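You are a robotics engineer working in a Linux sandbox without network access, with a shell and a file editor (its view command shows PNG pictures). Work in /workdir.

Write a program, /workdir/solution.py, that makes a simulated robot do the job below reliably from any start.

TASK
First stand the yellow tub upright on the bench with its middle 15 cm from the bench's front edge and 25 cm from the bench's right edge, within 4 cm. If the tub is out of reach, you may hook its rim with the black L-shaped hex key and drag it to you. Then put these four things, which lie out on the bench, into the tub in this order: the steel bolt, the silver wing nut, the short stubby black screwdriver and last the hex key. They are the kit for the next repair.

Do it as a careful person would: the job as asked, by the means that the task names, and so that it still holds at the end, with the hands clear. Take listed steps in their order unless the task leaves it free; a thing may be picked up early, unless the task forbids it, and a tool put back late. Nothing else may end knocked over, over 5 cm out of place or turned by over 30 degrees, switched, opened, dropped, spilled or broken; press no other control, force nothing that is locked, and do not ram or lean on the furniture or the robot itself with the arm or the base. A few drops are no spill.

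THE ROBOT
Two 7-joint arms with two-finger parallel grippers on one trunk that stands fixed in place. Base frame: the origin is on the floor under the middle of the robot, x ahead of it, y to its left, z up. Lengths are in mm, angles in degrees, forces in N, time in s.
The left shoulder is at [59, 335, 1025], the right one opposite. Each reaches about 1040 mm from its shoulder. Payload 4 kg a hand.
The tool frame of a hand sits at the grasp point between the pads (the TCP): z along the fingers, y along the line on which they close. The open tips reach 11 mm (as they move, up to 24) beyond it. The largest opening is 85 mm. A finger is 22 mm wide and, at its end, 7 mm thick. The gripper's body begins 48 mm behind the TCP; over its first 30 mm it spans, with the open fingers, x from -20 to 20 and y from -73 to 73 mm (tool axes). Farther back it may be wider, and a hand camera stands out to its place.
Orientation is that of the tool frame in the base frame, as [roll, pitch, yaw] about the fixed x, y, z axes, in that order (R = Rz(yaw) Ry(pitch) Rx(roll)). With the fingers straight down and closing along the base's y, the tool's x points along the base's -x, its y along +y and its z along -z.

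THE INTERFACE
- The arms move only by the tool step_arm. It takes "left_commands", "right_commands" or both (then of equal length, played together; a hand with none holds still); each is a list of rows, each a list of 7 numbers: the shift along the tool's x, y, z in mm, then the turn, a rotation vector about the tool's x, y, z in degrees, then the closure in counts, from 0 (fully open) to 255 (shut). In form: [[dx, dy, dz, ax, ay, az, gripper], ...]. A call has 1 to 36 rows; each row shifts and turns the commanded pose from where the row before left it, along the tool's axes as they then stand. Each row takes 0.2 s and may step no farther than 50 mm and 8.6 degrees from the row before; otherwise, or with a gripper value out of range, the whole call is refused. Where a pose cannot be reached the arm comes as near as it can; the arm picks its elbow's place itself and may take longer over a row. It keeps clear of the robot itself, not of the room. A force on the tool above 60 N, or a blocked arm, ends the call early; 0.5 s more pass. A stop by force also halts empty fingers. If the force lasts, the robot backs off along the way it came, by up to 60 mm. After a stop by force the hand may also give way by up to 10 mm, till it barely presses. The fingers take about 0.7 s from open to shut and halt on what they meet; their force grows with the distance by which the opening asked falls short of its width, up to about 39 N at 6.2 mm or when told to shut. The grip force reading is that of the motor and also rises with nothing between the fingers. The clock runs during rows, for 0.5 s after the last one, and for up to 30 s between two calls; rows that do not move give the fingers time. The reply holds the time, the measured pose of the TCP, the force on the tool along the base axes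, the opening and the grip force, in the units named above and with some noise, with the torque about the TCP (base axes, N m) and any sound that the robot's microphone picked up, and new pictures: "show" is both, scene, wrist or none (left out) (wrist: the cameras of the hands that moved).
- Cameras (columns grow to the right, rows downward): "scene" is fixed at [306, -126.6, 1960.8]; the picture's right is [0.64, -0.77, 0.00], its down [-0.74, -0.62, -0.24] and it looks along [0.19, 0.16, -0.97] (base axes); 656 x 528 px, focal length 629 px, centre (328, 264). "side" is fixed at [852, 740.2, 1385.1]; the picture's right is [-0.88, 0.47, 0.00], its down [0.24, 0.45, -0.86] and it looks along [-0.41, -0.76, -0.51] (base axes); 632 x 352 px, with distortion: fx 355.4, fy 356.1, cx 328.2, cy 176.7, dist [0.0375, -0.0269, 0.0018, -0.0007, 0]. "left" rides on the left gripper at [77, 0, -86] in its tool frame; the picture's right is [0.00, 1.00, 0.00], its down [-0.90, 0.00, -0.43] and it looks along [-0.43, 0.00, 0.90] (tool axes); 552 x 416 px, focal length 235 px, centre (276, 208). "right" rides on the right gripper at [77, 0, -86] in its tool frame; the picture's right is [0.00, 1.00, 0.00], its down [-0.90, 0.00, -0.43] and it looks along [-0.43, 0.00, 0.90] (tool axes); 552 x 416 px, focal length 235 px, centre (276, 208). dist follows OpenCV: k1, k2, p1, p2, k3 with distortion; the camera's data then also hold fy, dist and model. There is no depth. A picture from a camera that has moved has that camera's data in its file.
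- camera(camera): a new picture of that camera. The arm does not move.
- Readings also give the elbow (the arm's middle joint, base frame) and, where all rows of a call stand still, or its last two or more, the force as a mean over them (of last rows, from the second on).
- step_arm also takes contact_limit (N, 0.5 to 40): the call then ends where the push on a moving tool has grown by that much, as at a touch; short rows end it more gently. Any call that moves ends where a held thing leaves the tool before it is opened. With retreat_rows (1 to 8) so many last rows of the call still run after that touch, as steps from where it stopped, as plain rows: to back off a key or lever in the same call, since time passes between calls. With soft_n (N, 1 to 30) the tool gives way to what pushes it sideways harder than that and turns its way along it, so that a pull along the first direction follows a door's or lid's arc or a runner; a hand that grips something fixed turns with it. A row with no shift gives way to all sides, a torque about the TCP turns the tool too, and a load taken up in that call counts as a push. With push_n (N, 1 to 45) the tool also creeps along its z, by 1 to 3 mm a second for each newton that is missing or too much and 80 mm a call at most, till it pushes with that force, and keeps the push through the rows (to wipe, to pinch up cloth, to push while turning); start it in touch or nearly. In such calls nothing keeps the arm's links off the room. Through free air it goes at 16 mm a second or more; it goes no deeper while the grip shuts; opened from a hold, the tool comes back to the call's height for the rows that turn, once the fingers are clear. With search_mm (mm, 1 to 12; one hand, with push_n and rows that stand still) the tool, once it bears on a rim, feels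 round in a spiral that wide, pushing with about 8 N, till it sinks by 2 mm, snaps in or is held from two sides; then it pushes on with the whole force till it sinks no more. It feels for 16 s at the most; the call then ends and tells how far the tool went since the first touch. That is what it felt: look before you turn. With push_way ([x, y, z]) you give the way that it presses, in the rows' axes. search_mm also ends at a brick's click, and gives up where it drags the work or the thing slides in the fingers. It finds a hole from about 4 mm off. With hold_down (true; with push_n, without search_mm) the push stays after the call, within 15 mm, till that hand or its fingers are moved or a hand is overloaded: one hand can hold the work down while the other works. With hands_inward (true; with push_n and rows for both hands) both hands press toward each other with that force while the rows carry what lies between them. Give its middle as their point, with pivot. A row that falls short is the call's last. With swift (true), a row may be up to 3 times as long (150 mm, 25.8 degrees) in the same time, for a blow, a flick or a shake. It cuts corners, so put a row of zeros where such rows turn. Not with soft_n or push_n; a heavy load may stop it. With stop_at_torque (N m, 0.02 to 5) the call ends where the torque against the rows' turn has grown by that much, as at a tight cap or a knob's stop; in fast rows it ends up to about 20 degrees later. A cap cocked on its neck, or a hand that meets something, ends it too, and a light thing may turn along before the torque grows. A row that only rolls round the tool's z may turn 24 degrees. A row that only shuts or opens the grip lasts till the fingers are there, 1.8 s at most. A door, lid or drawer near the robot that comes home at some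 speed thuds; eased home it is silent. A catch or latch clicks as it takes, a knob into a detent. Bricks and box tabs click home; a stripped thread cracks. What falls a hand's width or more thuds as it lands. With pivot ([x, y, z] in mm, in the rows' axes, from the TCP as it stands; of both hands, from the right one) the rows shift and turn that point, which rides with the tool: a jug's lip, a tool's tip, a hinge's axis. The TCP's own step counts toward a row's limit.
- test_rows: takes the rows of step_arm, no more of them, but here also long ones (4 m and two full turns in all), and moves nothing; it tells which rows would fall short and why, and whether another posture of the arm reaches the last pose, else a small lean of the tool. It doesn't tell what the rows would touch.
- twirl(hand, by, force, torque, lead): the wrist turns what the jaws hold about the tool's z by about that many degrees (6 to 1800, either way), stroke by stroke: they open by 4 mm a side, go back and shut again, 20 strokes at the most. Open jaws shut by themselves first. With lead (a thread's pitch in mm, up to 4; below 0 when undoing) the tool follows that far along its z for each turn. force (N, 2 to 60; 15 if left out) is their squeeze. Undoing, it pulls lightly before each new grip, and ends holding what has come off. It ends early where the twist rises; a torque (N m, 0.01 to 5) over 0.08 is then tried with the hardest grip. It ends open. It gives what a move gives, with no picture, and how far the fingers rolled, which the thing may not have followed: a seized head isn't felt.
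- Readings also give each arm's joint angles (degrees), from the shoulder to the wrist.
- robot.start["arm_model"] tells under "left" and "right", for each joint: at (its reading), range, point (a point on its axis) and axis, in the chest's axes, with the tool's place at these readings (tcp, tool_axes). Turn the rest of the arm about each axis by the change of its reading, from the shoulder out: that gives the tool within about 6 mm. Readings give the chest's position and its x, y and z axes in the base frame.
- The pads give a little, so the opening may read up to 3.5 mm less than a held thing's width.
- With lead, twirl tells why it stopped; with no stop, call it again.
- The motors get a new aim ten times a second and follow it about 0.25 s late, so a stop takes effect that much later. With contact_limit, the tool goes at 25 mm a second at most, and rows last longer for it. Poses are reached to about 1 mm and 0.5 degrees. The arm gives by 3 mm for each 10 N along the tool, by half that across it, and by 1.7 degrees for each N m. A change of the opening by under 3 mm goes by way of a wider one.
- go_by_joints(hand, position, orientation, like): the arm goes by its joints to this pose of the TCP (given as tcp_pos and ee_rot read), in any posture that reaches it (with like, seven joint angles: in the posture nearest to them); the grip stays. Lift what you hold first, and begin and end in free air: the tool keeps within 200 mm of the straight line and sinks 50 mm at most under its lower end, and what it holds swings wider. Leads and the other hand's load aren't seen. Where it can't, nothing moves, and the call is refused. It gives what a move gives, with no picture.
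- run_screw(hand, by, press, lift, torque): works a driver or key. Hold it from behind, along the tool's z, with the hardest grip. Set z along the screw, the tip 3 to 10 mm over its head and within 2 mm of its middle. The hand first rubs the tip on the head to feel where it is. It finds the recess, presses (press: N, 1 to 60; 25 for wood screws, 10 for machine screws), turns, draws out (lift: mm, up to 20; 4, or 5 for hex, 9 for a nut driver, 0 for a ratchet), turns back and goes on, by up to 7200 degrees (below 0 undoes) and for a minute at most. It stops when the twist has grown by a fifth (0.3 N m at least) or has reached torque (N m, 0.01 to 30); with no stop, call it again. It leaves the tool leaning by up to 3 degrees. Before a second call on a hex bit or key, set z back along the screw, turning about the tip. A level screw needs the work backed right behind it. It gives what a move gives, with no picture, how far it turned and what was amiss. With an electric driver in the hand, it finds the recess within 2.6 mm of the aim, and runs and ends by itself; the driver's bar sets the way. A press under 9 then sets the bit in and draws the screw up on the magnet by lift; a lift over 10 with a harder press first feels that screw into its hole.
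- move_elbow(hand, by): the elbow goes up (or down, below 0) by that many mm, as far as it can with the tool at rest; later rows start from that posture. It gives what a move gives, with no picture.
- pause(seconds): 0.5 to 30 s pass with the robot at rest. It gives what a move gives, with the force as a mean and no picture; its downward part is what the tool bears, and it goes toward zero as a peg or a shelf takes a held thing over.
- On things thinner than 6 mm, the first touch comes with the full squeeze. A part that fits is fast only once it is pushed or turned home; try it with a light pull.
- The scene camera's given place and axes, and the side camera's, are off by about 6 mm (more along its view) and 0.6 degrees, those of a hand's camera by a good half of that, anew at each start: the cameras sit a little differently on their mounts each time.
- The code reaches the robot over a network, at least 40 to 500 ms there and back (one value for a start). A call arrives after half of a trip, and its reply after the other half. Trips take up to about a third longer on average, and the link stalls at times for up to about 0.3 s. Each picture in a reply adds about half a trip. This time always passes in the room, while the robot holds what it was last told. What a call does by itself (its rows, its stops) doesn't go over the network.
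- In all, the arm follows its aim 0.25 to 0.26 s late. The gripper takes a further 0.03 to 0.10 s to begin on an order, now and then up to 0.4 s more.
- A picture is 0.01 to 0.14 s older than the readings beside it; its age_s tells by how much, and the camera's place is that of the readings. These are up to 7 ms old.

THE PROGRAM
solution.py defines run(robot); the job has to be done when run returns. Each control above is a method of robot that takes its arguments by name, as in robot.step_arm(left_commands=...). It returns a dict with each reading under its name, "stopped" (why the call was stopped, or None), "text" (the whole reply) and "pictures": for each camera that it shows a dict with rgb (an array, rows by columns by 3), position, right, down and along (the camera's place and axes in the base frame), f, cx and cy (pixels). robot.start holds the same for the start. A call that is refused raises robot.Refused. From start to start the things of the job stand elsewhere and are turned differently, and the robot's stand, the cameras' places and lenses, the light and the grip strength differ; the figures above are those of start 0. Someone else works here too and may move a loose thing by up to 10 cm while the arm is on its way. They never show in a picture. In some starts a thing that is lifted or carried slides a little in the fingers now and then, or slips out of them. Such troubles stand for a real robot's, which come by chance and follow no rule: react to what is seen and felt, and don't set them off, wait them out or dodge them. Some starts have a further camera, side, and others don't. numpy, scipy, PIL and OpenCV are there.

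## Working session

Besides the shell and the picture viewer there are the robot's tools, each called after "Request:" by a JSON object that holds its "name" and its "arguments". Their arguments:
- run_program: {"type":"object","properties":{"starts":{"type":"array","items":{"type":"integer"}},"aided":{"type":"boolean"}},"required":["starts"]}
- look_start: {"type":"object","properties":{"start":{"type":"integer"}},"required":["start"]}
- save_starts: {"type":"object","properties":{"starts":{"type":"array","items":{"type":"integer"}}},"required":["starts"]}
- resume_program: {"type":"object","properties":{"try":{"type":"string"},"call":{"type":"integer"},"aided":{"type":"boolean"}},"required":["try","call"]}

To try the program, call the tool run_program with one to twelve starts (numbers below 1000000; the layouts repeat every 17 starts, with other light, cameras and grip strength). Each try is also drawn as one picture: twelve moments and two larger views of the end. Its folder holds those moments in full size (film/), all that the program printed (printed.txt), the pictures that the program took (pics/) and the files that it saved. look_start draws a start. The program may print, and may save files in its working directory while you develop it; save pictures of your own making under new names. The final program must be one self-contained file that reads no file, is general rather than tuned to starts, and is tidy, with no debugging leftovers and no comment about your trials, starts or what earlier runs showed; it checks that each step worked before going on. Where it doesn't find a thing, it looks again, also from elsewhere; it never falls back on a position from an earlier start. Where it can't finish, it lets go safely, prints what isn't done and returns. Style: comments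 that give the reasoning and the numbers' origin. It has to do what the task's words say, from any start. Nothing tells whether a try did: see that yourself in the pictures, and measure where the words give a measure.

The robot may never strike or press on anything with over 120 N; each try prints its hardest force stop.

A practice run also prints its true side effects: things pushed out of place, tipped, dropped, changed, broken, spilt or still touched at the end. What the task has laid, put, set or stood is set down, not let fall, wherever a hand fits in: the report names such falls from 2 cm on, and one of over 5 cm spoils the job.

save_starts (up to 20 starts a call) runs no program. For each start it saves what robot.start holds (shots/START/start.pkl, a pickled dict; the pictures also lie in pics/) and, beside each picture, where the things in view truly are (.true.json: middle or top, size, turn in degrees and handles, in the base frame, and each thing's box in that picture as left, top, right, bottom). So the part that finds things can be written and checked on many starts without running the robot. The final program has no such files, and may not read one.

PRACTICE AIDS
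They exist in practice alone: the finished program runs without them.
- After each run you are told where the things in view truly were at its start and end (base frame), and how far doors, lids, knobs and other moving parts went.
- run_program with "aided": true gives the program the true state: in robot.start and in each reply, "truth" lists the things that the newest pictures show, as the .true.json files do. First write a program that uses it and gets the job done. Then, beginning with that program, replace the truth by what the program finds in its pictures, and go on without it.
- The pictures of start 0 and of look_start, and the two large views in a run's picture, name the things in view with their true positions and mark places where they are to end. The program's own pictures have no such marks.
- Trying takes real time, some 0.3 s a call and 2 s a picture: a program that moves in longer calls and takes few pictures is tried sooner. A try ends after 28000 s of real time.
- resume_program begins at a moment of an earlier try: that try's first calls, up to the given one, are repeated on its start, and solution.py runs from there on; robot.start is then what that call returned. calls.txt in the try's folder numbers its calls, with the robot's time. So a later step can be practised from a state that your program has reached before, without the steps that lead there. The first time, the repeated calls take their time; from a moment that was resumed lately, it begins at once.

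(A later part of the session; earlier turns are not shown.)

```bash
        return hull_gap(view.pixels(Frame(*pose).to_base(TUB_CORNERS)), outline) + 0.5  # pixel middles lie inside

    fit = min((optimize.least_squares(misses, [*middle[:2], yaw], loss="soft_l1") for yaw in range(0, 180, 30)),
              key=lambda fit: fit.cost)
    x, y, yaw = fit.x
    if before is not None and abs(wrap(yaw - before.yaw)) > 90:
        yaw += 180
    pixel = np.linalg.norm(view.eye - (x, y, BENCH_Z + TUB_HEIGHT)) / view.focal
    return Frame(x, y, wrap(yaw)), np.percentile(np.abs(fit.fun), 75) * pixel


def with_notch_ahead(view, tub):
    """Of the two end walls in a view from above, the one with less yellow in its upper part has the notch."""
    wall = box([77.5], np.arange(-30, 31, 3), BENCH_Z + np.arange(NOTCH_HEIGHT + 5, TUB_HEIGHT - 2, 2))[None]
    ahead, behind = (view.sample(view.yellow, tub.to_base(wall * (end, 1, 1))).mean() for end in (1, -1))
    return tub if ahead < behind else replace(tub, yaw=wrap(tub.yaw + 180))


def tub_contents(view, tub):
    """The cells of the tub's floor that are covered, from a view straight down into it."""
    red, _, blue = np.moveaxis(blur(view.sample(view.rgb, at_z(tub.to_base(TUB_CELLS), BENCH_Z + 12)), 0.7), 2, 0)
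    floor = (np.abs(TUB_CELLS) < TUB_INSIDE - 1).all(-1)
    # A shadow keeps the yellow's share of blue, while steel and black plastic have far more of it.
    blueness = (blue + 1) / (red + 1)
    foreign = (blueness > np.percentile(blueness[floor], 35) + 0.2) | (red < 0.17 * np.percentile(red[floor], 65))
    return grow(shrink(foreign & floor, 1), 1)
E
cat > src/d_things.py <<'E'


# ---------------------------------------------------------------------------------------------- the things

@dataclass(frozen=True)
class Grip:
    """A way to hold a thing. `angle` is that of the fingers' flat sides; they close across it."""
    x: float
    y: float
    angle: float
    width: float  # of the thing between the pads
    cost: float = 0.0


@dataclass(frozen=True)
class Kind:
    """A thing as it lies on the bench, in its own frame. All sizes are measured in close top views of it."""
    name: str
    body: tuple  # strokes (x0, y0, x1, y1, width, height of the underside)
    looks: tuple  # strokes (x0, y0, x1, y1, width, log of the brightness against the bench), painted in order
    plane: float  # the height at which it looks like that from all sides
    filter: tuple  # (sigma, share): this share of what is broader than sigma is taken out before comparing
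    sure: float  # likeness that the thing exceeds in a close look, and that no other thing on the bench reaches
    grips: tuple
    tips: float  # the fingertips' height while they grip
    home: tuple  # where in the tub it is drawn to, so that room is left for what follows; y either way
    turns: int = 360  # the turn after which it looks the same again
    flips: tuple = (1,)


# A bright thread between dark flanks. The head is too faint to tell the ends apart, so both count as wide.
BOLT = Kind("bolt", body=((-24, 0, 24, 0, 10, 0), (-24, -4, -24, 4, 10, 0), (24, -4, 24, 4, 10, 0)),
            looks=((-19, 0, 19, 0, 21, -0.4), (-24, 0, 24, 0, 7, 0.25)), plane=10, filter=(5, 0.8), sure=0.63,
            grips=(Grip(0, 0, 0, 10), Grip(0, 0, 90, 57, 8)), tips=0.8, home=(75, 0), turns=180)
# A black hole in a bright ring. The wings are too thin to count here; see wing_direction.
NUT = Kind("wing nut", body=((0, 0, 0, 0, 14, 0), (-17, 0, 17, 0, 4, 5)),
           looks=((0, 0, 0, 0, 26, -0.2), (0, 0, 0, 0, 19, -0.4), (0, 0, 0, 0, 12.5, 0.2), (0, 0, 0, 0, 6.5, -1.4)),
           plane=10, filter=(4, 1.0), sure=0.6,
           grips=(Grip(0, 0, 0, 12.5), Grip(0, 0, 90, 38, 8)), tips=0.8, home=(75, 0), turns=1)
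# It is taken by the shaft, because with the handle between them the fingers would not reach the tub's floor.
SCREWDRIVER = Kind("screwdriver", body=((-32, 0, -26, 0, 34, 0), (-20, 0, -9, 0, 26, 3), (0, 0, 43, 0, 6, 13)),
                   looks=((-36, -5, -27, -5, 24, -0.8), (-36, 5, -27, 5, 24, -0.8), (-36, 0, -9, 0, 26, -0.75),
                          (-1, -7, -1, 7, 12, -0.6), (10, 0, 30, 0, 11, -0.2), (8, 0, 29, 0, 4, 0.1),
                          (34, 0, 42, 0, 6, -1.4)),
                   plane=16, filter=(3, 0.72), sure=0.58,
                   grips=(Grip(18, 0, 0, 6), Grip(-28, 0, 0, 34, 8)), tips=8, home=(-75, 46))
# Its centre of mass is beside x = 12 of the long leg. Being 7 mm flat, it needs the tips right on the bench.
KEY_LEGS = ((-53, 0, 43, 0, 7.5), (43, 0, 50, 3, 7.5), (50, 3, 53, 10, 7.5), (53, 10, 53, 35, 7.5))
KEY = Kind("hex key", body=tuple(leg + (0,) for leg in KEY_LEGS), looks=tuple(leg + (-1.5,) for leg in KEY_LEGS),
           plane=5, filter=(4, 1.0), sure=0.65,
           grips=(Grip(14, 0, 0, 8.5), Grip(-8, 0, 0, 8.5, 4), Grip(53, 27, 90, 8.5, 8)), tips=0, home=(0, 0),
           flips=(1, -1))
KIT = (BOLT, NUT, SCREWDRIVER, KEY)


def body_gap(kind, points):
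    return np.min([stroke_gap(stroke, points) for stroke in kind.body], 0)


def underside(kind):
    """Points (x, y, z) 3 mm apart under a thing that lies on the bench."""
    points = lattice(np.arange(-60, 61, 3), np.arange(-42, 43, 3)).reshape(-1, 2)
    return np.vstack([at_z(points[stroke_gap(stroke, points) < 0], BENCH_Z + stroke[5]) for stroke in kind.body])


class Patch:
    """A square top view of the bench. `shade` is the log of the brightness against the bare bench around."""

    def __init__(self, view, bench, centre, half, height, step):
        self.step = step
        span = np.arange(-half, half + step / 2, step)
        self.points = lattice(centre[0] + span, centre[1] + span)
        points = at_z(self.points, BENCH_Z + height)
        on_bench = (bench.to_local(view.on_plane(view.pixels(points), BENCH_Z))[..., :2] > 3).all(-1)
        self.usable = view.shows(points) & on_bench & ~self.tub_in(view, points)
        rgb, grey = view.sample(view.rgb, points), view.sample(view.log_grey, points)
        colour = np.log(rgb + 25) - np.log(rgb + 25).mean(2, keepdims=True)
        if self.usable.any():
            grey -= np.median(grey[self.usable])
            colour -= np.median(colour[self.usable], 0)
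        # The bare bench is the median over 84 mm, of which even the screwdriver fills only a quarter.
        coarse = cv2.resize(grey * self.usable, None, fx=step / 4, fy=step / 4, interpolation=cv2.INTER_AREA)
        level = cv2.medianBlur(np.clip(coarse * 80 + 128, 0, 255).astype(np.uint8), 21).astype(np.float32)
        shade = (grey - (cv2.resize(level, grey.shape) - 128) / 80) * self.usable
        # Bright areas wider than any of the steel things are mirror images of the lamps.
        glare = grow(shrink(shade > 0.13, 6 / step), 10 / step)
        self.shade = np.clip(shade, -1.5, np.where(glare, 0, 0.5)).astype(np.float32)
        self.tint = np.maximum(np.linalg.norm(blur(colour, 1), axis=2) - 0.12, 0) * self.usable

    @staticmethod
    def tub_in(view, points):
        """Where the tub, with its label and contents, hides the points."""
        blob = tub_blob(view)
        hidden = np.zeros(view.clear.shape, np.uint8)
        if blob is not None:
            cv2.fillConvexPoly(hidden, cv2.convexHull(np.argwhere(blob)[:, ::-1].astype(np.int32)), 1)
        return view.sample(grow(hidden, 3), points) > 0


@functools.lru_cache(maxsize=None)
def template(kind, yaw, flip, step):
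    """A thing's looks on a lattice, filtered like the picture, and the area in which nothing else should be."""
    margin = 14  # wide enough to take in the lead behind a plug
    size = max(np.hypot(*stroke[i:i + 2]) + stroke[4] / 2 + margin for stroke in kind.looks for i in (0, 2)) // step
    span = np.arange(-size, size + 1) * step
    points = Frame(0, 0, yaw, flip).to_local(lattice(span, span))
    shade, near = np.zeros(points.shape[:2]), np.zeros(points.shape[:2], bool)
    for stroke in kind.looks:
        gap = stroke_gap(stroke, points)
        shade += (stroke[5] - shade) * np.clip(0.5 - gap / step, 0, 1)
        near |= gap < margin
    shade = blur(shade, 1)
    return (shade - kind.filter[1] * blur(shade, kind.filter[0] / step)) * near, near.astype(np.float32)


def likeness(patch, kind, yaws, flips):
    """For each point of a patch: how like the thing it is there (1 at most), and with which yaw and flip."""
    def correlate(image, kernel):
        return cv2.filter2D(image, -1, kernel, borderType=cv2.BORDER_CONSTANT)

    usable, (sigma, share) = patch.usable.astype(np.float32), kind.filter
    broad = blur(patch.shade, sigma / patch.step) / np.maximum(blur(usable, sigma / patch.step), 0.2)
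    detail = (patch.shade - share * broad) * usable
    energy = (detail ** 2 + 4 * patch.tint ** 2).astype(np.float32)  # none of the things has a colour
    best, turn = np.full(detail.shape, -1.0), np.zeros((*detail.shape, 2))
    for yaw, flip in itertools.product(yaws, flips):
        shade, near = template(kind, round(yaw) % 360, flip, patch.step)
        # Hidden parts are only partly excused, else any sliver at the rim of the view would match.
        expected = 0.7 * correlate(usable, shade ** 2) + 0.3 * np.sum(shade ** 2)
        score = 2 * correlate(detail, shade) / (correlate(energy, near) + expected)
        turn[score > best] = yaw, flip
        best = np.maximum(best, score)
    return best, turn


def sightings(view, bench, kind, centre, half, step, count=1, like=None):
    """The best matches within `half` of a centre as (likeness, frame); with `like`, only turned about like it."""
    patch = Patch(view, bench, centre, half + 70, kind.plane, step)  # 70 is more than half of any thing
    if like is None:
        score, turn = likeness(patch, kind, range(0, kind.turns, 9), kind.flips)
    else:
        score, turn = likeness(patch, kind, like.yaw + np.arange(-8, 9, 2) * (kind.turns > 1), [like.flip])
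    score[np.abs(patch.points - centre[:2]).max(-1) > half] = -1
    found = []
    for _ in range(count):
        peak = np.unravel_index(score.argmax(), score.shape)
        found.append((float(score[peak]), Frame(*patch.points[peak], turn[peak][0], int(turn[peak][1]))))
        score[np.linalg.norm(patch.points - patch.points[peak], axis=-1) < 40] = -1
    return found


def wing_direction(view, nut):
    """The yaw at which two thin lines leave the nut's ring, rising as the wings' upper edges do."""
    radii = np.concatenate([np.arange(-18, -8.9, 0.5), np.arange(9, 18.1, 0.5)])
    edges = at_z(lattice(radii, (-2.5, 0, 2.5)), BENCH_Z + np.interp(np.abs(radii), (6, 17), (11, 19)))

    def ridge(yaw):
        left, middle, right = view.sample(view.log_grey, replace(nut, yaw=yaw).to_base(edges))
        return np.mean(2 * middle - left - right - np.abs(left - right))

    return max(range(0, 180, 3), key=ridge)
E
cat > dev.py <<'E'
import glob,pickle,json,numpy as np,cv2,time,sys,re
import lib
_src=''.join(open(f).read() for f in sorted(glob.glob('/workdir/src/*.py')))
open('/workdir/_all.py','w').write(_src)
exec(compile(_src,'/workdir/_all.py','exec'))
def shot(s):
    d=pickle.load(open(f'/workdir/shots/{s}/start.pkl','rb')); th={}
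    for f in glob.glob(f'/workdir/shots/{s}/pics/*.true.json'):
        for t in json.load(open(f))['things']:
            if t.get('centre') and t['centre'][2]>980: continue
            th.setdefault(t['name'],t)
    return d,th
CORNERS=[(310,-300)]*3+[(360,-300)]*2+[(410,-300),(410,-250),(360,-350),(360,-350),(360,-300),(410,-300),(310,-300),(360,-350),(410,-300),(360,-250),(360,-350),(78,-502)]
def true_bench(s): return Frame(*CORNERS[s%17],-45 if s%17==16 else 0)
def tool_of(d):
    R=Rotation.from_euler('xyz',d['rot'],degrees=True); p=np.array(d['tcp'])
    return lambda q: R.apply(np.array(q,float))+p
def view_of(d,off=None):
    if d['cam']=='scene': return View(d['pic'],covers=[TRUNK_PLATE])
    t=tool_of(d)
    return View(d['pic'],[t(c) for c in finger_covers(d['width'])],(0,0,0) if off is None else off[d['start'],d['cam']])
NAMES={'bolt':'bolt','wing nut':'wing nut','screwdriver':'stubby screwdriver','hex key':'large hex key'}
def true_frame(kind,th):
    t=th.get(NAMES[kind.name])
    if t is None: return None
    f=Frame(*t['centre'][:2],t['yaw'])
    if kind is KEY:
        side=int(np.sign((np.array(t['handles'][0][:2])-t['centre'][:2])@unit(t['yaw']+90)))
        f=Frame(*f.to_base([0,17.5*side]),t['yaw'],-side)
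    return f
E
cat > src/e_hand.py <<'E'


# ---------------------------------------------------------------------------------------------- the hands

SHOULDERS = {"left": np.array([59, 335, 1025.0]), "right": np.array([59, -335, 1025.0])}
UPPER_ARM, FOREARM, WRIST_TO_TCP = 420.8, 314.3, 309.5  # between the joints of the robot's arm model
CAMERA = np.array([77, 0, -86.0])  # in the tool frame
FINGERS_DOWN = Rotation.from_euler("x", 180, degrees=True)
OPEN = 85
TRAVEL_Z = BENCH_Z + 135  # the tips then pass over the tallest thing on the bench, a fan of 102 mm
TOUCH = 3  # N, some five times the force reading's noise


@dataclass(frozen=True)
class Pose:
    """A pose of the TCP. With the fingers down, `yaw` points to the camera's side; `tilt` leans the fingers
    that way and `roll` to the left of it."""
    x: float
    y: float
    z: float
    yaw: float
    tilt: float = 0.0
    roll: float = 0.0

    @property
    def position(self):
        return np.array([self.x, self.y, self.z], float)

    @property
    def rotation(self):
        return Rotation.from_euler("ZXY", [self.yaw, self.roll, -self.tilt], degrees=True) * FINGERS_DOWN

    @property
    def frame(self):
        return Frame(self.x, self.y, self.yaw)

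    def to_base(self, points):
        return self.rotation.apply(np.array(points, float)) + self.position

    def leaning(self, points):
        """Points of the tool frame as offsets from the TCP, leaning as in this pose but at yaw 0."""
        return Pose(0, 0, 0, 0, self.tilt, self.roll).to_base(points)

    def with_point_at(self, point, place):
        """The same orientation, shifted so that a point of the tool frame comes to a place."""
        return Pose(*(np.asarray(place, float) - self.rotation.apply(np.array(point, float))),
                    self.yaw, self.tilt, self.roll)

    def at(self, z):
        return replace(self, z=z)


def twist(side, pose):
    """The yaw against the direction from the shoulder, which is about what the last joint has to turn."""
    return wrap(pose.yaw - heading(pose.position - SHOULDERS[side]))


def in_reach(side, pose):
    fingers = pose.rotation.apply([0, 0, 1.0])
    wrist = pose.position - WRIST_TO_TCP * fingers - SHOULDERS[side]
    span = np.linalg.norm(wrist)
    # The elbow's range allows 228 to 735 mm; the last joint turns 175 degrees either way, the one before 120.
    if not 250 < span < 715 or abs(twist(side, pose)) > 140:
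        return False
    slope = np.arcsin(wrist[2] / span) - np.arccos((span ** 2 + FOREARM ** 2 - UPPER_ARM ** 2) / (2 * span * FOREARM))
    forearm = np.array([*unit(heading(wrist)) * np.cos(slope), np.sin(slope)])
    return forearm @ fingers > np.cos(np.radians(110))


def strain(side, pose):
    """A cost that keeps the arm away from the ends of its range: about 4 at either of them."""
    return (twist(side, pose) / 70) ** 2 + (distance(pose.position, SHOULDERS[side]) / 400) ** 2


def tip_reach(width):
    """How far the fingertips stand beyond the TCP. They swing on an arc, from 24 mm when shut to 11 when open."""
    return float(np.interp(width, (0, 20, 32, 50, 65, 75, 85), (24, 24, 23.3, 21.3, 18, 15, 11)))


def pad_box(width, side, margin=0.0):
    """The corners of a finger's end (22 by 7.5 by 37 mm) in the tool frame."""
    tip = tip_reach(width)
    return box((-11 - margin, 11 + margin), side * (width / 2 + np.array([-margin, 7.5 + 3 * margin])),
               (tip - 37, tip + margin))


def finger_covers(width):
    """Boxes that hide the bench from the hand's camera: the two fingers' ends and all that is behind them."""
    tip = tip_reach(width)
    return [pad_box(width, -1, 2), pad_box(width, 1, 2), box((-90, 20), (-200, 200), (tip - 80, tip - 36))]


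@functools.lru_cache(maxsize=None)
def hand_points(width):
    """Points in the tool frame on every part of the hand that can meet something on the way down."""
    # A finger's outer side, as measured in pictures: how far out from the pad it is at which distance from the tip.
    out, back = (0, 7.5, 7.6, 16.5, 24.5, 31.5, 36.5, 41.5, 46.5, 52), (0, 0, 37, 41, 44, 49, 56, 62, 67, 80)
    tip, points = tip_reach(width), []
    for step in np.arange(0, len(out) - 0.9, 1 / 3):
        y, z = np.interp(step, range(len(out)), out), np.interp(step, range(len(out)), back)
        thick = 11 if z < 37 else 18
        points.append(box(np.linspace(-thick, thick, 7), np.array([-1, 1]) * min(width / 2 + y, 73), [tip - z]))
    points.append(box(np.linspace(-20, 20, 7), np.linspace(-40, 40, 13), [-48]))  # the gripper's body
    points.append(box(np.linspace(-45, 95, 20), np.linspace(-45, 45, 13), [-72]))  # the wrist and the camera
    return np.vstack(points)


def camera_offset(view, brightest, pose):
    """By how much a hand's camera sits off its given place (along its own axes), or None if that is not clear.

    The open fingers are at a known place, and at about the distance at which things are grasped. In the
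    brightest value that each pixel has had they stand dark against whatever was behind them.
    """
    drawn, found = [], []
    for side in (-1, 1):
        corners = view.pixels(pose.to_base(pad_box(OPEN, side) - (2, 0, 1.5)))  # less its rounded edges
        model = np.ones(brightest.shape, np.float32)
        cv2.fillConvexPoly(model, cv2.convexHull((corners * 16).round().astype(np.int32)), 0, shift=4)
        tip = pose.to_base([0, side * OPEN / 2, tip_reach(OPEN)])
        column, row = view.pixels(tip).round().astype(int)
        fit = cv2.matchTemplate(brightest[row - 42:row + 46, column - 34:column + 35],  # 20 px are 10 mm
                                blur(model, 1)[row - 22:row + 26, column - 14:column + 15], cv2.TM_CCOEFF_NORMED)
        _, score, _, peak = cv2.minMaxLoc(cv2.resize(fit, None, fx=5, fy=5, interpolation=cv2.INTER_CUBIC))
        if score < 0.85:
            return None
        drawn.append(view.pixels(tip) - view.centre)
        found.append(drawn[-1] + (np.array(peak) - 2) / 5 - 20)
    depth = (tip - view.eye) @ view.axes[2]
    true_depth = depth * (drawn[1][0] - drawn[0][0]) / (found[1][0] - found[0][0])
    return np.array([*(np.mean(drawn, 0) * depth - np.mean(found, 0) * true_depth) / view.focal, depth - true_depth])


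class Hand:
    def __init__(self, robot, side):
        self.robot, self.side = robot, side
        self.reading = robot.start
        self.closure = 0
        self.load = None
        self.parked = False
        self.brightest, self.offset = 0, np.zeros(3)
        self.calibrate(robot.start["pictures"][side])

    @property
    def width(self):
        return self.reading[f"{self.side}_gripper_width"]

    @property
    def pose(self):
        rotation = Rotation.from_euler("xyz", self.reading[f"{self.side}_ee_rot"], degrees=True)
        yaw, roll, tilt = (rotation * FINGERS_DOWN).as_euler("ZXY", degrees=True)
        return Pose(*self.reading[f"{self.side}_tcp_pos"], yaw, -tilt, roll)

    def calibrate(self, picture):
        if self.width > OPEN - 1:
            grey = np.asarray(picture["rgb"], np.float32).mean(2)
            self.brightest = np.maximum(self.brightest, np.minimum(grey / np.median(grey[:len(grey) // 2]), 1))
            offset = camera_offset(View(picture), self.brightest, self.pose)
            self.offset = self.offset if offset is None else offset

    def look(self):
        picture = self.robot.camera(camera=self.side)["pictures"][self.side]
        self.calibrate(picture)
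        return View(picture, [self.pose.to_base(cover) for cover in finger_covers(self.width)], self.offset)

    def play(self, rows, **options):
        """Runs rows in calls of 36 at most, and tells whether something stopped them."""
        for first in range(0, len(rows), 36):
            commands = [[*map(float, row), self.closure] for row in rows[first:first + 36]]
            self.reading = self.robot.step_arm(**{f"{self.side}_commands": commands}, **options)
            if self.load and self.width < self.load.width / 2:
                self.load = None
                raise Setback("the load slipped out of the fingers")
            if self.reading["stopped"]:
                return True
        return False

    def open_to(self, width):
        """Sets the opening; the table gives the closure counts at which these openings were read."""
        closure = int(np.interp(width, (0, 11.2, 21.1, 42.6, 64.5, OPEN), (255, 220, 192, 128, 64, 0)))
        if closure != self.closure:
            self.closure, self.load = closure, None
            self.play([np.zeros(6)] * 3)

    def between(self, start, end, step):
        """Poses from after `start` up to `end`, no more than `step` mm and 7.5 degrees apart."""
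        turn_from = twist(self.side, start)
        last_joint = self.reading[f"{self.side}_joint angles"][6] * (-1 if self.side == "left" else 1)
        if abs(turn_from) > 120 and turn_from * last_joint < 0 and start == self.pose:
            turn_from -= 360 * np.sign(turn_from)  # near half a turn, the joint tells which way it is wound
        # The yaw changes so that the last joint does not pass its end, even if that is the longer way round.
        swing = wrap(heading(end.position - SHOULDERS[self.side]) - heading(start.position - SHOULDERS[self.side]))
        turn = swing + twist(self.side, end) - turn_from
        leans = np.array([(start.tilt, start.roll), (end.tilt, end.roll)])
        if not self.load:  # an empty hand keeps its lean toward the room, for reach; a load has to stay level
            leans = np.array([Frame(0, 0, pose.yaw).to_base(lean) for pose, lean in zip((start, end), leans)])
        angle = np.hypot(turn, np.linalg.norm(leans[1] - leans[0]))
        count = int(max(np.linalg.norm(end.position - start.position) / step, angle / 7.5)) + 1
        poses = []
        for share in np.linspace(0, 1, count + 1)[1:]:
            yaw, lean = start.yaw + share * turn, leans[0] + share * (leans[1] - leans[0])
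            lean = lean if self.load else Frame(0, 0, yaw).to_local(lean)
            poses.append(Pose(*(start.position + share * (end.position - start.position)), yaw, *lean))
        return poses

    def move(self, waypoints, step=40, **options):
        """Goes through waypoints in straight lines, and tells whether something stopped it."""
        self.parked = False
        rows, last = [], self.pose
        for waypoint in waypoints:
            for pose in self.between(last, waypoint, step):
                back = last.rotation.inv()
                rows.append([*back.apply(pose.position - last.position), *(back * pose.rotation).as_rotvec(True)])
                last = pose
        return self.play(rows + [np.zeros(6)] * (0 if options else 2), **options)

    def go(self, waypoints, step=40):
        """Moves through free air. Rows count from the commanded pose, not from the measured one, which leaves
        a few mm after a long way; a short second move takes them out."""
        goal = waypoints[-1]
        for tolerance in (1.2, 2.5, 5):
            if self.move(waypoints, step):
                raise Setback(f"the {self.side} arm was stopped: {self.reading['stopped']}")
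            miss = np.linalg.norm(self.pose.position - goal.position)
            turn = np.degrees((self.pose.rotation.inv() * goal.rotation).magnitude())
            if max(miss, turn) < tolerance:
                return
            if max(miss, turn) > 15:
                break
            waypoints = [goal]
        raise Setback(f"the {self.side} arm did not reach its pose")

    def travel(self, goal):
        """Goes to a pose over everything that stands on the bench."""
        start = self.pose
        waypoints = [start.at(TRAVEL_Z)] if start.z < TRAVEL_Z - 5 else []
        self.go(waypoints + [goal.at(max(goal.z, TRAVEL_Z))] + ([goal] if goal.z < TRAVEL_Z else []))

    def lower(self, goal):
        """Goes down until the pose is reached or something is touched, and tells how far above it the hand is."""
        self.move([goal], contact_limit=TOUCH)
        return self.pose.z - goal.z

    def withdraw(self):
        """Goes straight up, slowly, so that nothing close to the fingers is flicked away."""
        if self.pose.z < TRAVEL_Z - 5:
            self.move([self.pose.at(TRAVEL_Z)], step=15)

    def park(self):
        """Out to the side, clear of the other arm and of the scene camera's view."""
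        if not self.parked:
            out = 1 if self.side == "left" else -1
            self.travel(Pose(300, out * 560, 1050, out * 43))
            self.parked = True
E
cat > t12.py <<'E'
from dev import *
D=pickle.load(open('set.pkl','rb')); OFF=pickle.load(open('off.pkl','rb'))
for s in range(14):
    S=[d for d in D if d['start']==s]; b=true_bench(s)
    sc=[d for d in S if d['cam']=='scene' and d['label']=='park'][0]; v=view_of(sc); tub,mis=fit_tub(v)
    G=guess_corners(v,tub.xy); V=[view_of(d,OFF) for d in S if d['cam']=='right' and d['label']=='survey'][:2]
    o=[]
    for g in G[:3]:
        c,sup=refine_corner(V,g); o.append((*b.to_local(c.xy).round().astype(int).tolist(),float(c.yaw-b.yaw),int(sup)))
    print(s,round(mis,1),o)
    r=[]
    for d in S:
        for k in KIT:
            if d['label']==NAMES[k.name]+' look' and d['truth'][NAMES[k.name]]['centre'][2]<822:
                v=view_of(d,OFF); f=true_frame(k,d['truth']); (sc,m),(s2,_)=sightings(v,b,k,f.xy,90,1.5,2); (sc,m),=sightings(v,b,k,m.xy,5,1,like=m)
                if k is NUT: m=replace(m,yaw=wing_direction(v,m))
                dy=wrap(m.yaw-f.yaw) if k.turns==360 else wrap(2*(m.yaw-f.yaw))/2
                r.append((k.name[:4],round(sc,2),*f.to_local(m.xy).round().astype(int).tolist(),int(dy),m.flip*f.flip,round(s2,2)))
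    print('   ',r)
    a=[]
    for d in [d for d in S if 'check' in d['label']][:5]:
        v=view_of(d,OFF); tub,mis=fit_tub(v)
        if tub: tub=with_notch_ahead(v,tub); a.append((int(tub_contents(v,tub).sum()),round(float(mis),1),int(wrap(tub.yaw+90-d['truth']['parts tub']['yaw']))))
    print('   ',a)
E
time python t12.py
```

```text
0 2.6 [(1, 0, 0.25, 153), (1, 0, 0.25, 148), (-6, 7, -1.75, 90)]
    [('bolt', 0.73, 0, 1, 1, 1, 0.31), ('wing', 0.77, 0, -1, -63, 1, 0.13), ('scre', 0.68, 0, 1, -2, 1, 0.57), ('hex ', 0.93, 0, 0, 0, 1, 0.55)]
    [(0, 1.3, 0), (535, 1.5, 0), (837, 1.5, 0), (2532, 1.2, 0), (3228, 1.6, 0)]
1 3.5 [(0, 0, -0.25, 140), (1, 0, -0.25, 143), (-63, 6, -1.5, 106)]
    [('bolt', 0.81, 4, 0, 1, 1, 0.38), ('wing', 0.84, 0, 0, -2, 1, 0.24), ('scre', 0.63, 0, 0, -2, 1, 0.6), ('hex ', 0.94, -1, 0, -1, 1, 0.6)]
    [(0, 1.4, 0), (631, 1.0, 0), (938, 1.0, 0), (2354, 1.3, 0), (2718, 0.9, 0)]
2 3.7 [(-3, 0, 0.25, 136), (-60, -343, 0.5, 0), (1, -6, 1.25, 89)]
    [('bolt', 0.81, 4, 0, 1, 1, 0.39), ('wing', 0.78, 0, 1, 2, 1, 0.05), ('scre', 0.73, -1, -2, 0, 1, 0.56), ('hex ', 0.91, -2, -1, -1, 1, 0.58), ('hex ', 0.91, -1, -1, 1, 1, 0.58)]
    [(0, 1.3, 0), (541, 1.2, 0), (832, 1.2, 0), (2448, 1.2, 0), (3278, 1.2, 0)]
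3 2.8 [(1, 2, 0.0, 169), (8, -174, 1.25, 18), (11, -228, 1.75, 3)]
    [('bolt', 0.83, -1, 1, 1, 1, 0.48), ('wing', 0.83, 0, 0, 2, 1, 0.04), ('scre', 0.61, -40, 10, 121, 1, 0.64), ('hex ', 0.93, 0, 1, 1, 1, 0.57)]
    [(0, 1.1, 0), (611, 1.0, 0), (901, 0.9, 0), (2616, 1.0, 0), (3392, 1.0, 0)]
4 4.0 [(-1, 2, 0.0, 155), (-29, -470, -3.5, 0), (54, -506, 0.0, 0)]
    [('bolt', 0.8, 3, 1, 2, 1, 0.3), ('wing', 0.75, 1, 1, 0, 1, 0.21), ('scre', 0.65, 0, 1, -3, 1, 0.59), ('hex ', 0.94, -2, 1, 0, 1, 0.56), ('hex ', 0.94, -1, 0, 0, 1, 0.58)]
    [(0, 1.4, 0), (550, 1.2, 0), (818, 1.2, 0), (2593, 1.4, 0), (3347, 1.3, 0)]
5 3.5 [(0, 1, 0.0, 214), (2, -220, 0.5, 5), (0, -60, 0.0, 35)]
    [('bolt', 0.71, 3, 1, 1, 1, 0.33), ('wing', 0.85, -1, 0, 1, 1, 0.05), ('scre', 0.68, 1, 0, 0, 1, 0.6), ('scre', 0.67, 2, 0, -1, 1, 0.58), ('hex ', 0.88, 1, 1, -1, -1, 0.61), ('hex ', 0.87, 2, 0, -1, -1, 0.65)]
    [(0, 1.1, 0), (599, 1.1, 0), (945, 1.2, 0), (2550, 1.1, 0), (3307, 1.1, 0)]
6 2.3 [(0, 0, 0.25, 208), (64, -413, -1.25, 0), (3, -321, 0.5, 0)]
    [('bolt', 0.16, -40, -51, -88, 1, 0.17), ('bolt', 0.08, -43, -75, 89, 1, 0.08), ('bolt', 0.39, -8, -8, -28, 1, 0.32), ('bolt', 0.73, -2, 1, 4, 1, 0.34), ('wing', 0.85, 0, -1, -1, 1, 0.22), ('scre', 0.63, 1, -11, 14, 1, 0.6), ('hex ', 0.93, 0, 0, 0, 1, 0.56), ('hex ', 0.92, 0, 0, 1, 1, 0.56), ('hex ', 0.96, 0, 0, 0, 1, 0.62), ('hex ', 0.94, 0, 1, -1, 1, 0.62)]
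    [(0, 6.2, 179), (591, 0.5, 0), (598, 1.2, 0), (850, 1.5, 0), (2510, 1.2, 0)]
7 3.8 [(1, 0, 0.25, 132), (2, -322, 0.25, 0), (0, 2, -0.5, 144)]
    [('bolt', 0.87, 1, 1, 3, 1, 0.31), ('wing', 0.78, 1, 0, -8, 1, 0.05), ('scre', 0.71, 3, 1, -1, 1, 0.6), ('hex ', 0.92, -1, 1, 1, 1, 0.58), ('hex ', 0.94, -1, 0, 0, 1, 0.55)]
    [(0, 1.4, 0), (551, 1.2, 0), (796, 1.4, 0), (2412, 1.4, 0), (3181, 1.2, 0)]
8 2.3 [(1, 1, 0.0, 169), (5, -225, 0.75, 4), (316, 0, 0.75, 67)]
    [('bolt', 0.74, -2, 1, 0, 1, 0.41), ('wing', 0.77, 0, 0, -2, 1, 0.21), ('scre', 0.57, 2, -10, 12, 1, 0.56), ('hex ', 0.9, -1, 2, 1, 1, 0.58)]
    [(0, 1.3, 0), (549, 1.3, 0), (762, 1.5, 0), (2524, 1.4, 0), (3209, 1.4, 0)]
9 3.4 [(-1, 1, -0.25, 165), (-4, -421, -0.5, 0), (-10, -326, -1.5, 0)]
    [('bolt', 0.78, 2, 1, 2, 1, 0.41), ('wing', 0.75, 1, -1, -1, 1, 0.08), ('scre', 0.64, -14, -24, -52, 1, 0.58), ('hex ', 0.88, 0, 1, 0, 1, 0.52), ('hex ', 0.26, -48, -106, 75, -1, 0.06), ('hex ', 0.25, -56, -107, 77, -1, 0.06), ('hex ', 0.06, 65, -48, -29, 1, 0.06)]
    [(0, 0.9, 0), (1567, 1.3, 0), (2004, 1.5, -179), (811, 0.9, 0), (2605, 0.9, 0)]
10 2.8 [(0, 0, 0.5, 210), (-4, -321, -0.5, 1), (-2, -289, -0.25, 2)]
    []
    []
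11 3.5 [(2, 2, -0.25, 143), (-20, -335, -3.0, 0), (5, -5, 1.5, 69)]
    [('bolt', 0.71, -2, 0, 1, 1, 0.34), ('wing', 0.79, 0, 0, 0, 1, 0.11), ('scre', 0.66, 0, 0, -2, 1, 0.54), ('hex ', 0.9, 0, 0, 1, 1, 0.66)]
    [(0, 0.9, 0), (528, 1.5, 0), (847, 1.5, 0), (2618, 0.9, 0), (3312, 1.5, 0)]
12 2.5 [(-1, 1, -0.25, 129), (4, -4, 1.5, 95), (2, 69, 0.5, 44)]
    [('bolt', 0.81, 3, -1, 1, 1, 0.42), ('wing', 0.84, -1, -1, 1, 1, 0.03), ('scre', 0.71, -1, -1, -2, 1, 0.61), ('hex ', 0.81, 1, 2, 1, 1, 0.59), ('hex ', 0.81, 1, 2, 1, 1, 0.58)]
    [(0, 1.1, 0), (605, 1.3, 0), (856, 1.3, 0), (2492, 0.9, 0), (2879, 0.9, 0)]
13 1.6 [(0, 0, 0.0, 221), (1, -62, 0.0, 32), (-68, 0, 0.0, 18)]
    [('bolt', 0.78, 4, 1, 1, 1, 0.36), ('wing', 0.56, 0, 0, -2, 1, 0.17), ('scre', 0.67, 3, 0, -1, 1, 0.6), ('hex ', 0.88, -1, 1, 0, 1, 0.56)]
    [(44, 0.8, 0), (597, 1.1, 0), (863, 1.2, 0), (2573, 0.7, 0), (3337, 1.2, 0)]
real	1m10.570s
user	1m9.687s
sys	0m1.265s
```

```bash
cd /workdir; ls; ls src runs; wc -l src/*; cat src/a_base.py
```

```text
_all.py
a.txt
c0.pkl
c1.pkl
crops.py
dev.py
lib.py
m2.py
mkset.py
mont.py
off.pkl
pics
r0.pkl
r1.pkl
runs
set.pkl
shots
show.py
solution.py
src
start0
summ.py
t1.py
t10.py
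t11.py
t12.py
t2.py
t3.py
t4.py
t5.py
t6.py
t6r.py
t7.py
t8.py
t9.py
v
runs:
003_start16
004_start0
005_start0
006_start0
006_start13
007_start1
007_start2
007_start3
007_start4
007_start5
007_start6
008_start10
008_start11
008_start12
008_start7
008_start8
008_start9

src:
a_base.py
b_bench.py
c_tub.py
d_things.py
e_hand.py
  157 src/a_base.py
   62 src/b_bench.py
   66 src/c_tub.py
  161 src/d_things.py
  253 src/e_hand.py
  699 total
"""Stand the yellow tub at its place on the bench and pack the repair kit into it.

Lengths are in mm, angles in degrees, forces in N. Every place comes from the pictures of the run itself; the
constants are the sizes of the robot, the bench and the things, and the limits given with the robot's interface.

The job is a loop: look at the tub, do the first step that is still open, look again. A thing that was moved or
that slipped from the fingers thus only costs another turn of the loop.
"""
import functools
import itertools
from dataclasses import dataclass, replace

import cv2
import numpy as np
from scipy import ndimage, optimize
from scipy.spatial.transform import Rotation

BENCH_Z = 800.0  # the bench top above the floor; "height" below means above the bench top
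GOAL = (150, 250)  # the tub's middle from the front edge and from the right edge, as the task gives it
GOAL_SLACK = 30  # the task allows 40; the rest covers errors in finding the edges and the tub


class Unfinished(Exception):
    """The job cannot be carried further."""


class Setback(Exception):
    """A step went wrong; the job goes on from a fresh look."""


# ---------------------------------------------------------------------------------------------- geometry

def unit(angle):
    return np.array([np.cos(np.radians(angle)), np.sin(np.radians(angle))])


def heading(vector):
    return float(np.degrees(np.arctan2(vector[1], vector[0])))


def wrap(angle):
    return (angle + 180) % 360 - 180


def distance(a, b):
    return float(np.hypot(a[0] - b[0], a[1] - b[1]))


def lattice(xs, ys):
    """All pairs (x, y), as an array with a row for each y and a column for each x."""
    return np.stack(np.meshgrid(xs, ys), -1).astype(float)


def box(xs, ys, zs):
    """All triples (x, y, z) as a list: the corners of a box if two values are given for each."""
    return np.array(list(itertools.product(xs, ys, zs)), float)


def at_z(points, z):
    points = np.asarray(points, float)
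    return np.concatenate([points, np.broadcast_to(z, points.shape[:-1])[..., None]], -1)


@dataclass(frozen=True)
class Frame:
    """A place and a turn on the bench. With flip -1 its y is mirrored, for a thing on its other side."""
    x: float
    y: float
    yaw: float = 0.0
    flip: int = 1

    @property
    def xy(self):
        return np.array([self.x, self.y], float)

    @property
    def axes(self):
        return np.array([unit(self.yaw), self.flip * unit(self.yaw + 90)])

    def to_base(self, points):
        """Points of this frame in the base frame; a third coordinate is passed on."""
        out = np.array(points, float)
        out[..., :2] = out[..., :2] @ self.axes + self.xy
        return out

    def to_local(self, points):
        out = np.array(points, float)
        out[..., :2] = (out[..., :2] - self.xy) @ self.axes.T
        return out


def stroke_gap(stroke, points):
    """The distance of points from a round-ended stroke (x0, y0, x1, y1, width, ...), below 0 inside it."""
    start, end = np.array(stroke[:2], float), np.array(stroke[2:4], float)
    share = np.clip((points - start) @ (end - start) / max(np.sum((end - start) ** 2), 1e-9), 0, 1)
    return np.linalg.norm(points - start - share[..., None] * (end - start), axis=-1) - stroke[4] / 2


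def hull_gap(corners, points):
    """How far points lie outside the convex outline of some corners, below 0 inside it."""
    start = corners[cv2.convexHull(corners.astype(np.float32), returnPoints=False).ravel()]
    edge = np.roll(start, -1, 0) - start
    outward = edge[:, ::-1] * (1, -1) / np.linalg.norm(edge, axis=1, keepdims=True)
    return (points @ outward.T - (start * outward).sum(1)).max(-1)


# ---------------------------------------------------------------------------------------------- pictures

def disc(radius):
    size = 2 * int(round(radius)) + 1
    return cv2.getStructuringElement(cv2.MORPH_ELLIPSE, (size, size))


def grow(mask, radius):
    return cv2.dilate(mask.astype(np.uint8), disc(radius)) > 0


def shrink(mask, radius):
    return cv2.erode(mask.astype(np.uint8), disc(radius)) > 0


def blur(image, sigma):
    return cv2.GaussianBlur(image.astype(np.float32), (0, 0), sigma)


class View:
    """A picture with its camera. `covers` are boxes round those parts of the robot that are in the picture."""

    def __init__(self, picture, covers=(), offset=(0, 0, 0)):
        self.rgb = np.asarray(picture["rgb"], np.float32)
        self.axes = np.array([picture["right"], picture["down"], picture["along"]], float)
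        self.eye = np.array(picture["position"], float) + np.asarray(offset) @ self.axes
        self.focal = picture["f"]
        self.centre = np.array([picture["cx"], picture["cy"]]) - 0.5  # OpenCV counts from a pixel's middle
        self.clear = np.ones(self.rgb.shape[:2], np.uint8)
        for corners in covers:
            cv2.fillConvexPoly(self.clear, cv2.convexHull(self.pixels(corners).round().astype(np.int32)), 0)
        # Differences of the logarithm do not depend on the light's strength; the 8 tames the grain in black.
        self.log_grey = np.log(self.rgb.mean(2) + 8)
        # The tub has far less blue than green, under any colour cast, and its green is about 0.8 of its red.
        red, green, blue = np.moveaxis(blur(self.rgb, 0.7), 2, 0)
        self.yellow = (blue < 0.7 * green - 6) & (green > 0.62 * red) & (green < 1.05 * red) & (self.clear > 0)

    def pixels(self, points):
        seen = (np.asarray(points, float) - self.eye) @ self.axes.T
        return self.focal * seen[..., :2] / np.maximum(seen[..., 2:], 1.0) + self.centre

    def on_plane(self, pixels, z):
        rays = at_z((np.asarray(pixels, float) - self.centre) / self.focal, 1.0) @ self.axes
        return self.eye + rays * (z - self.eye[2]) / np.minimum(rays[..., 2:], -0.05)

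    def sample(self, image, points):
        """What an image of this view's size shows at a 2-D array of points in the base frame."""
        return cv2.remap(image.astype(np.float32), self.pixels(points).astype(np.float32), None, cv2.INTER_LINEAR)

    def shows(self, points):
        return self.sample(self.clear, points) > 0.99
```

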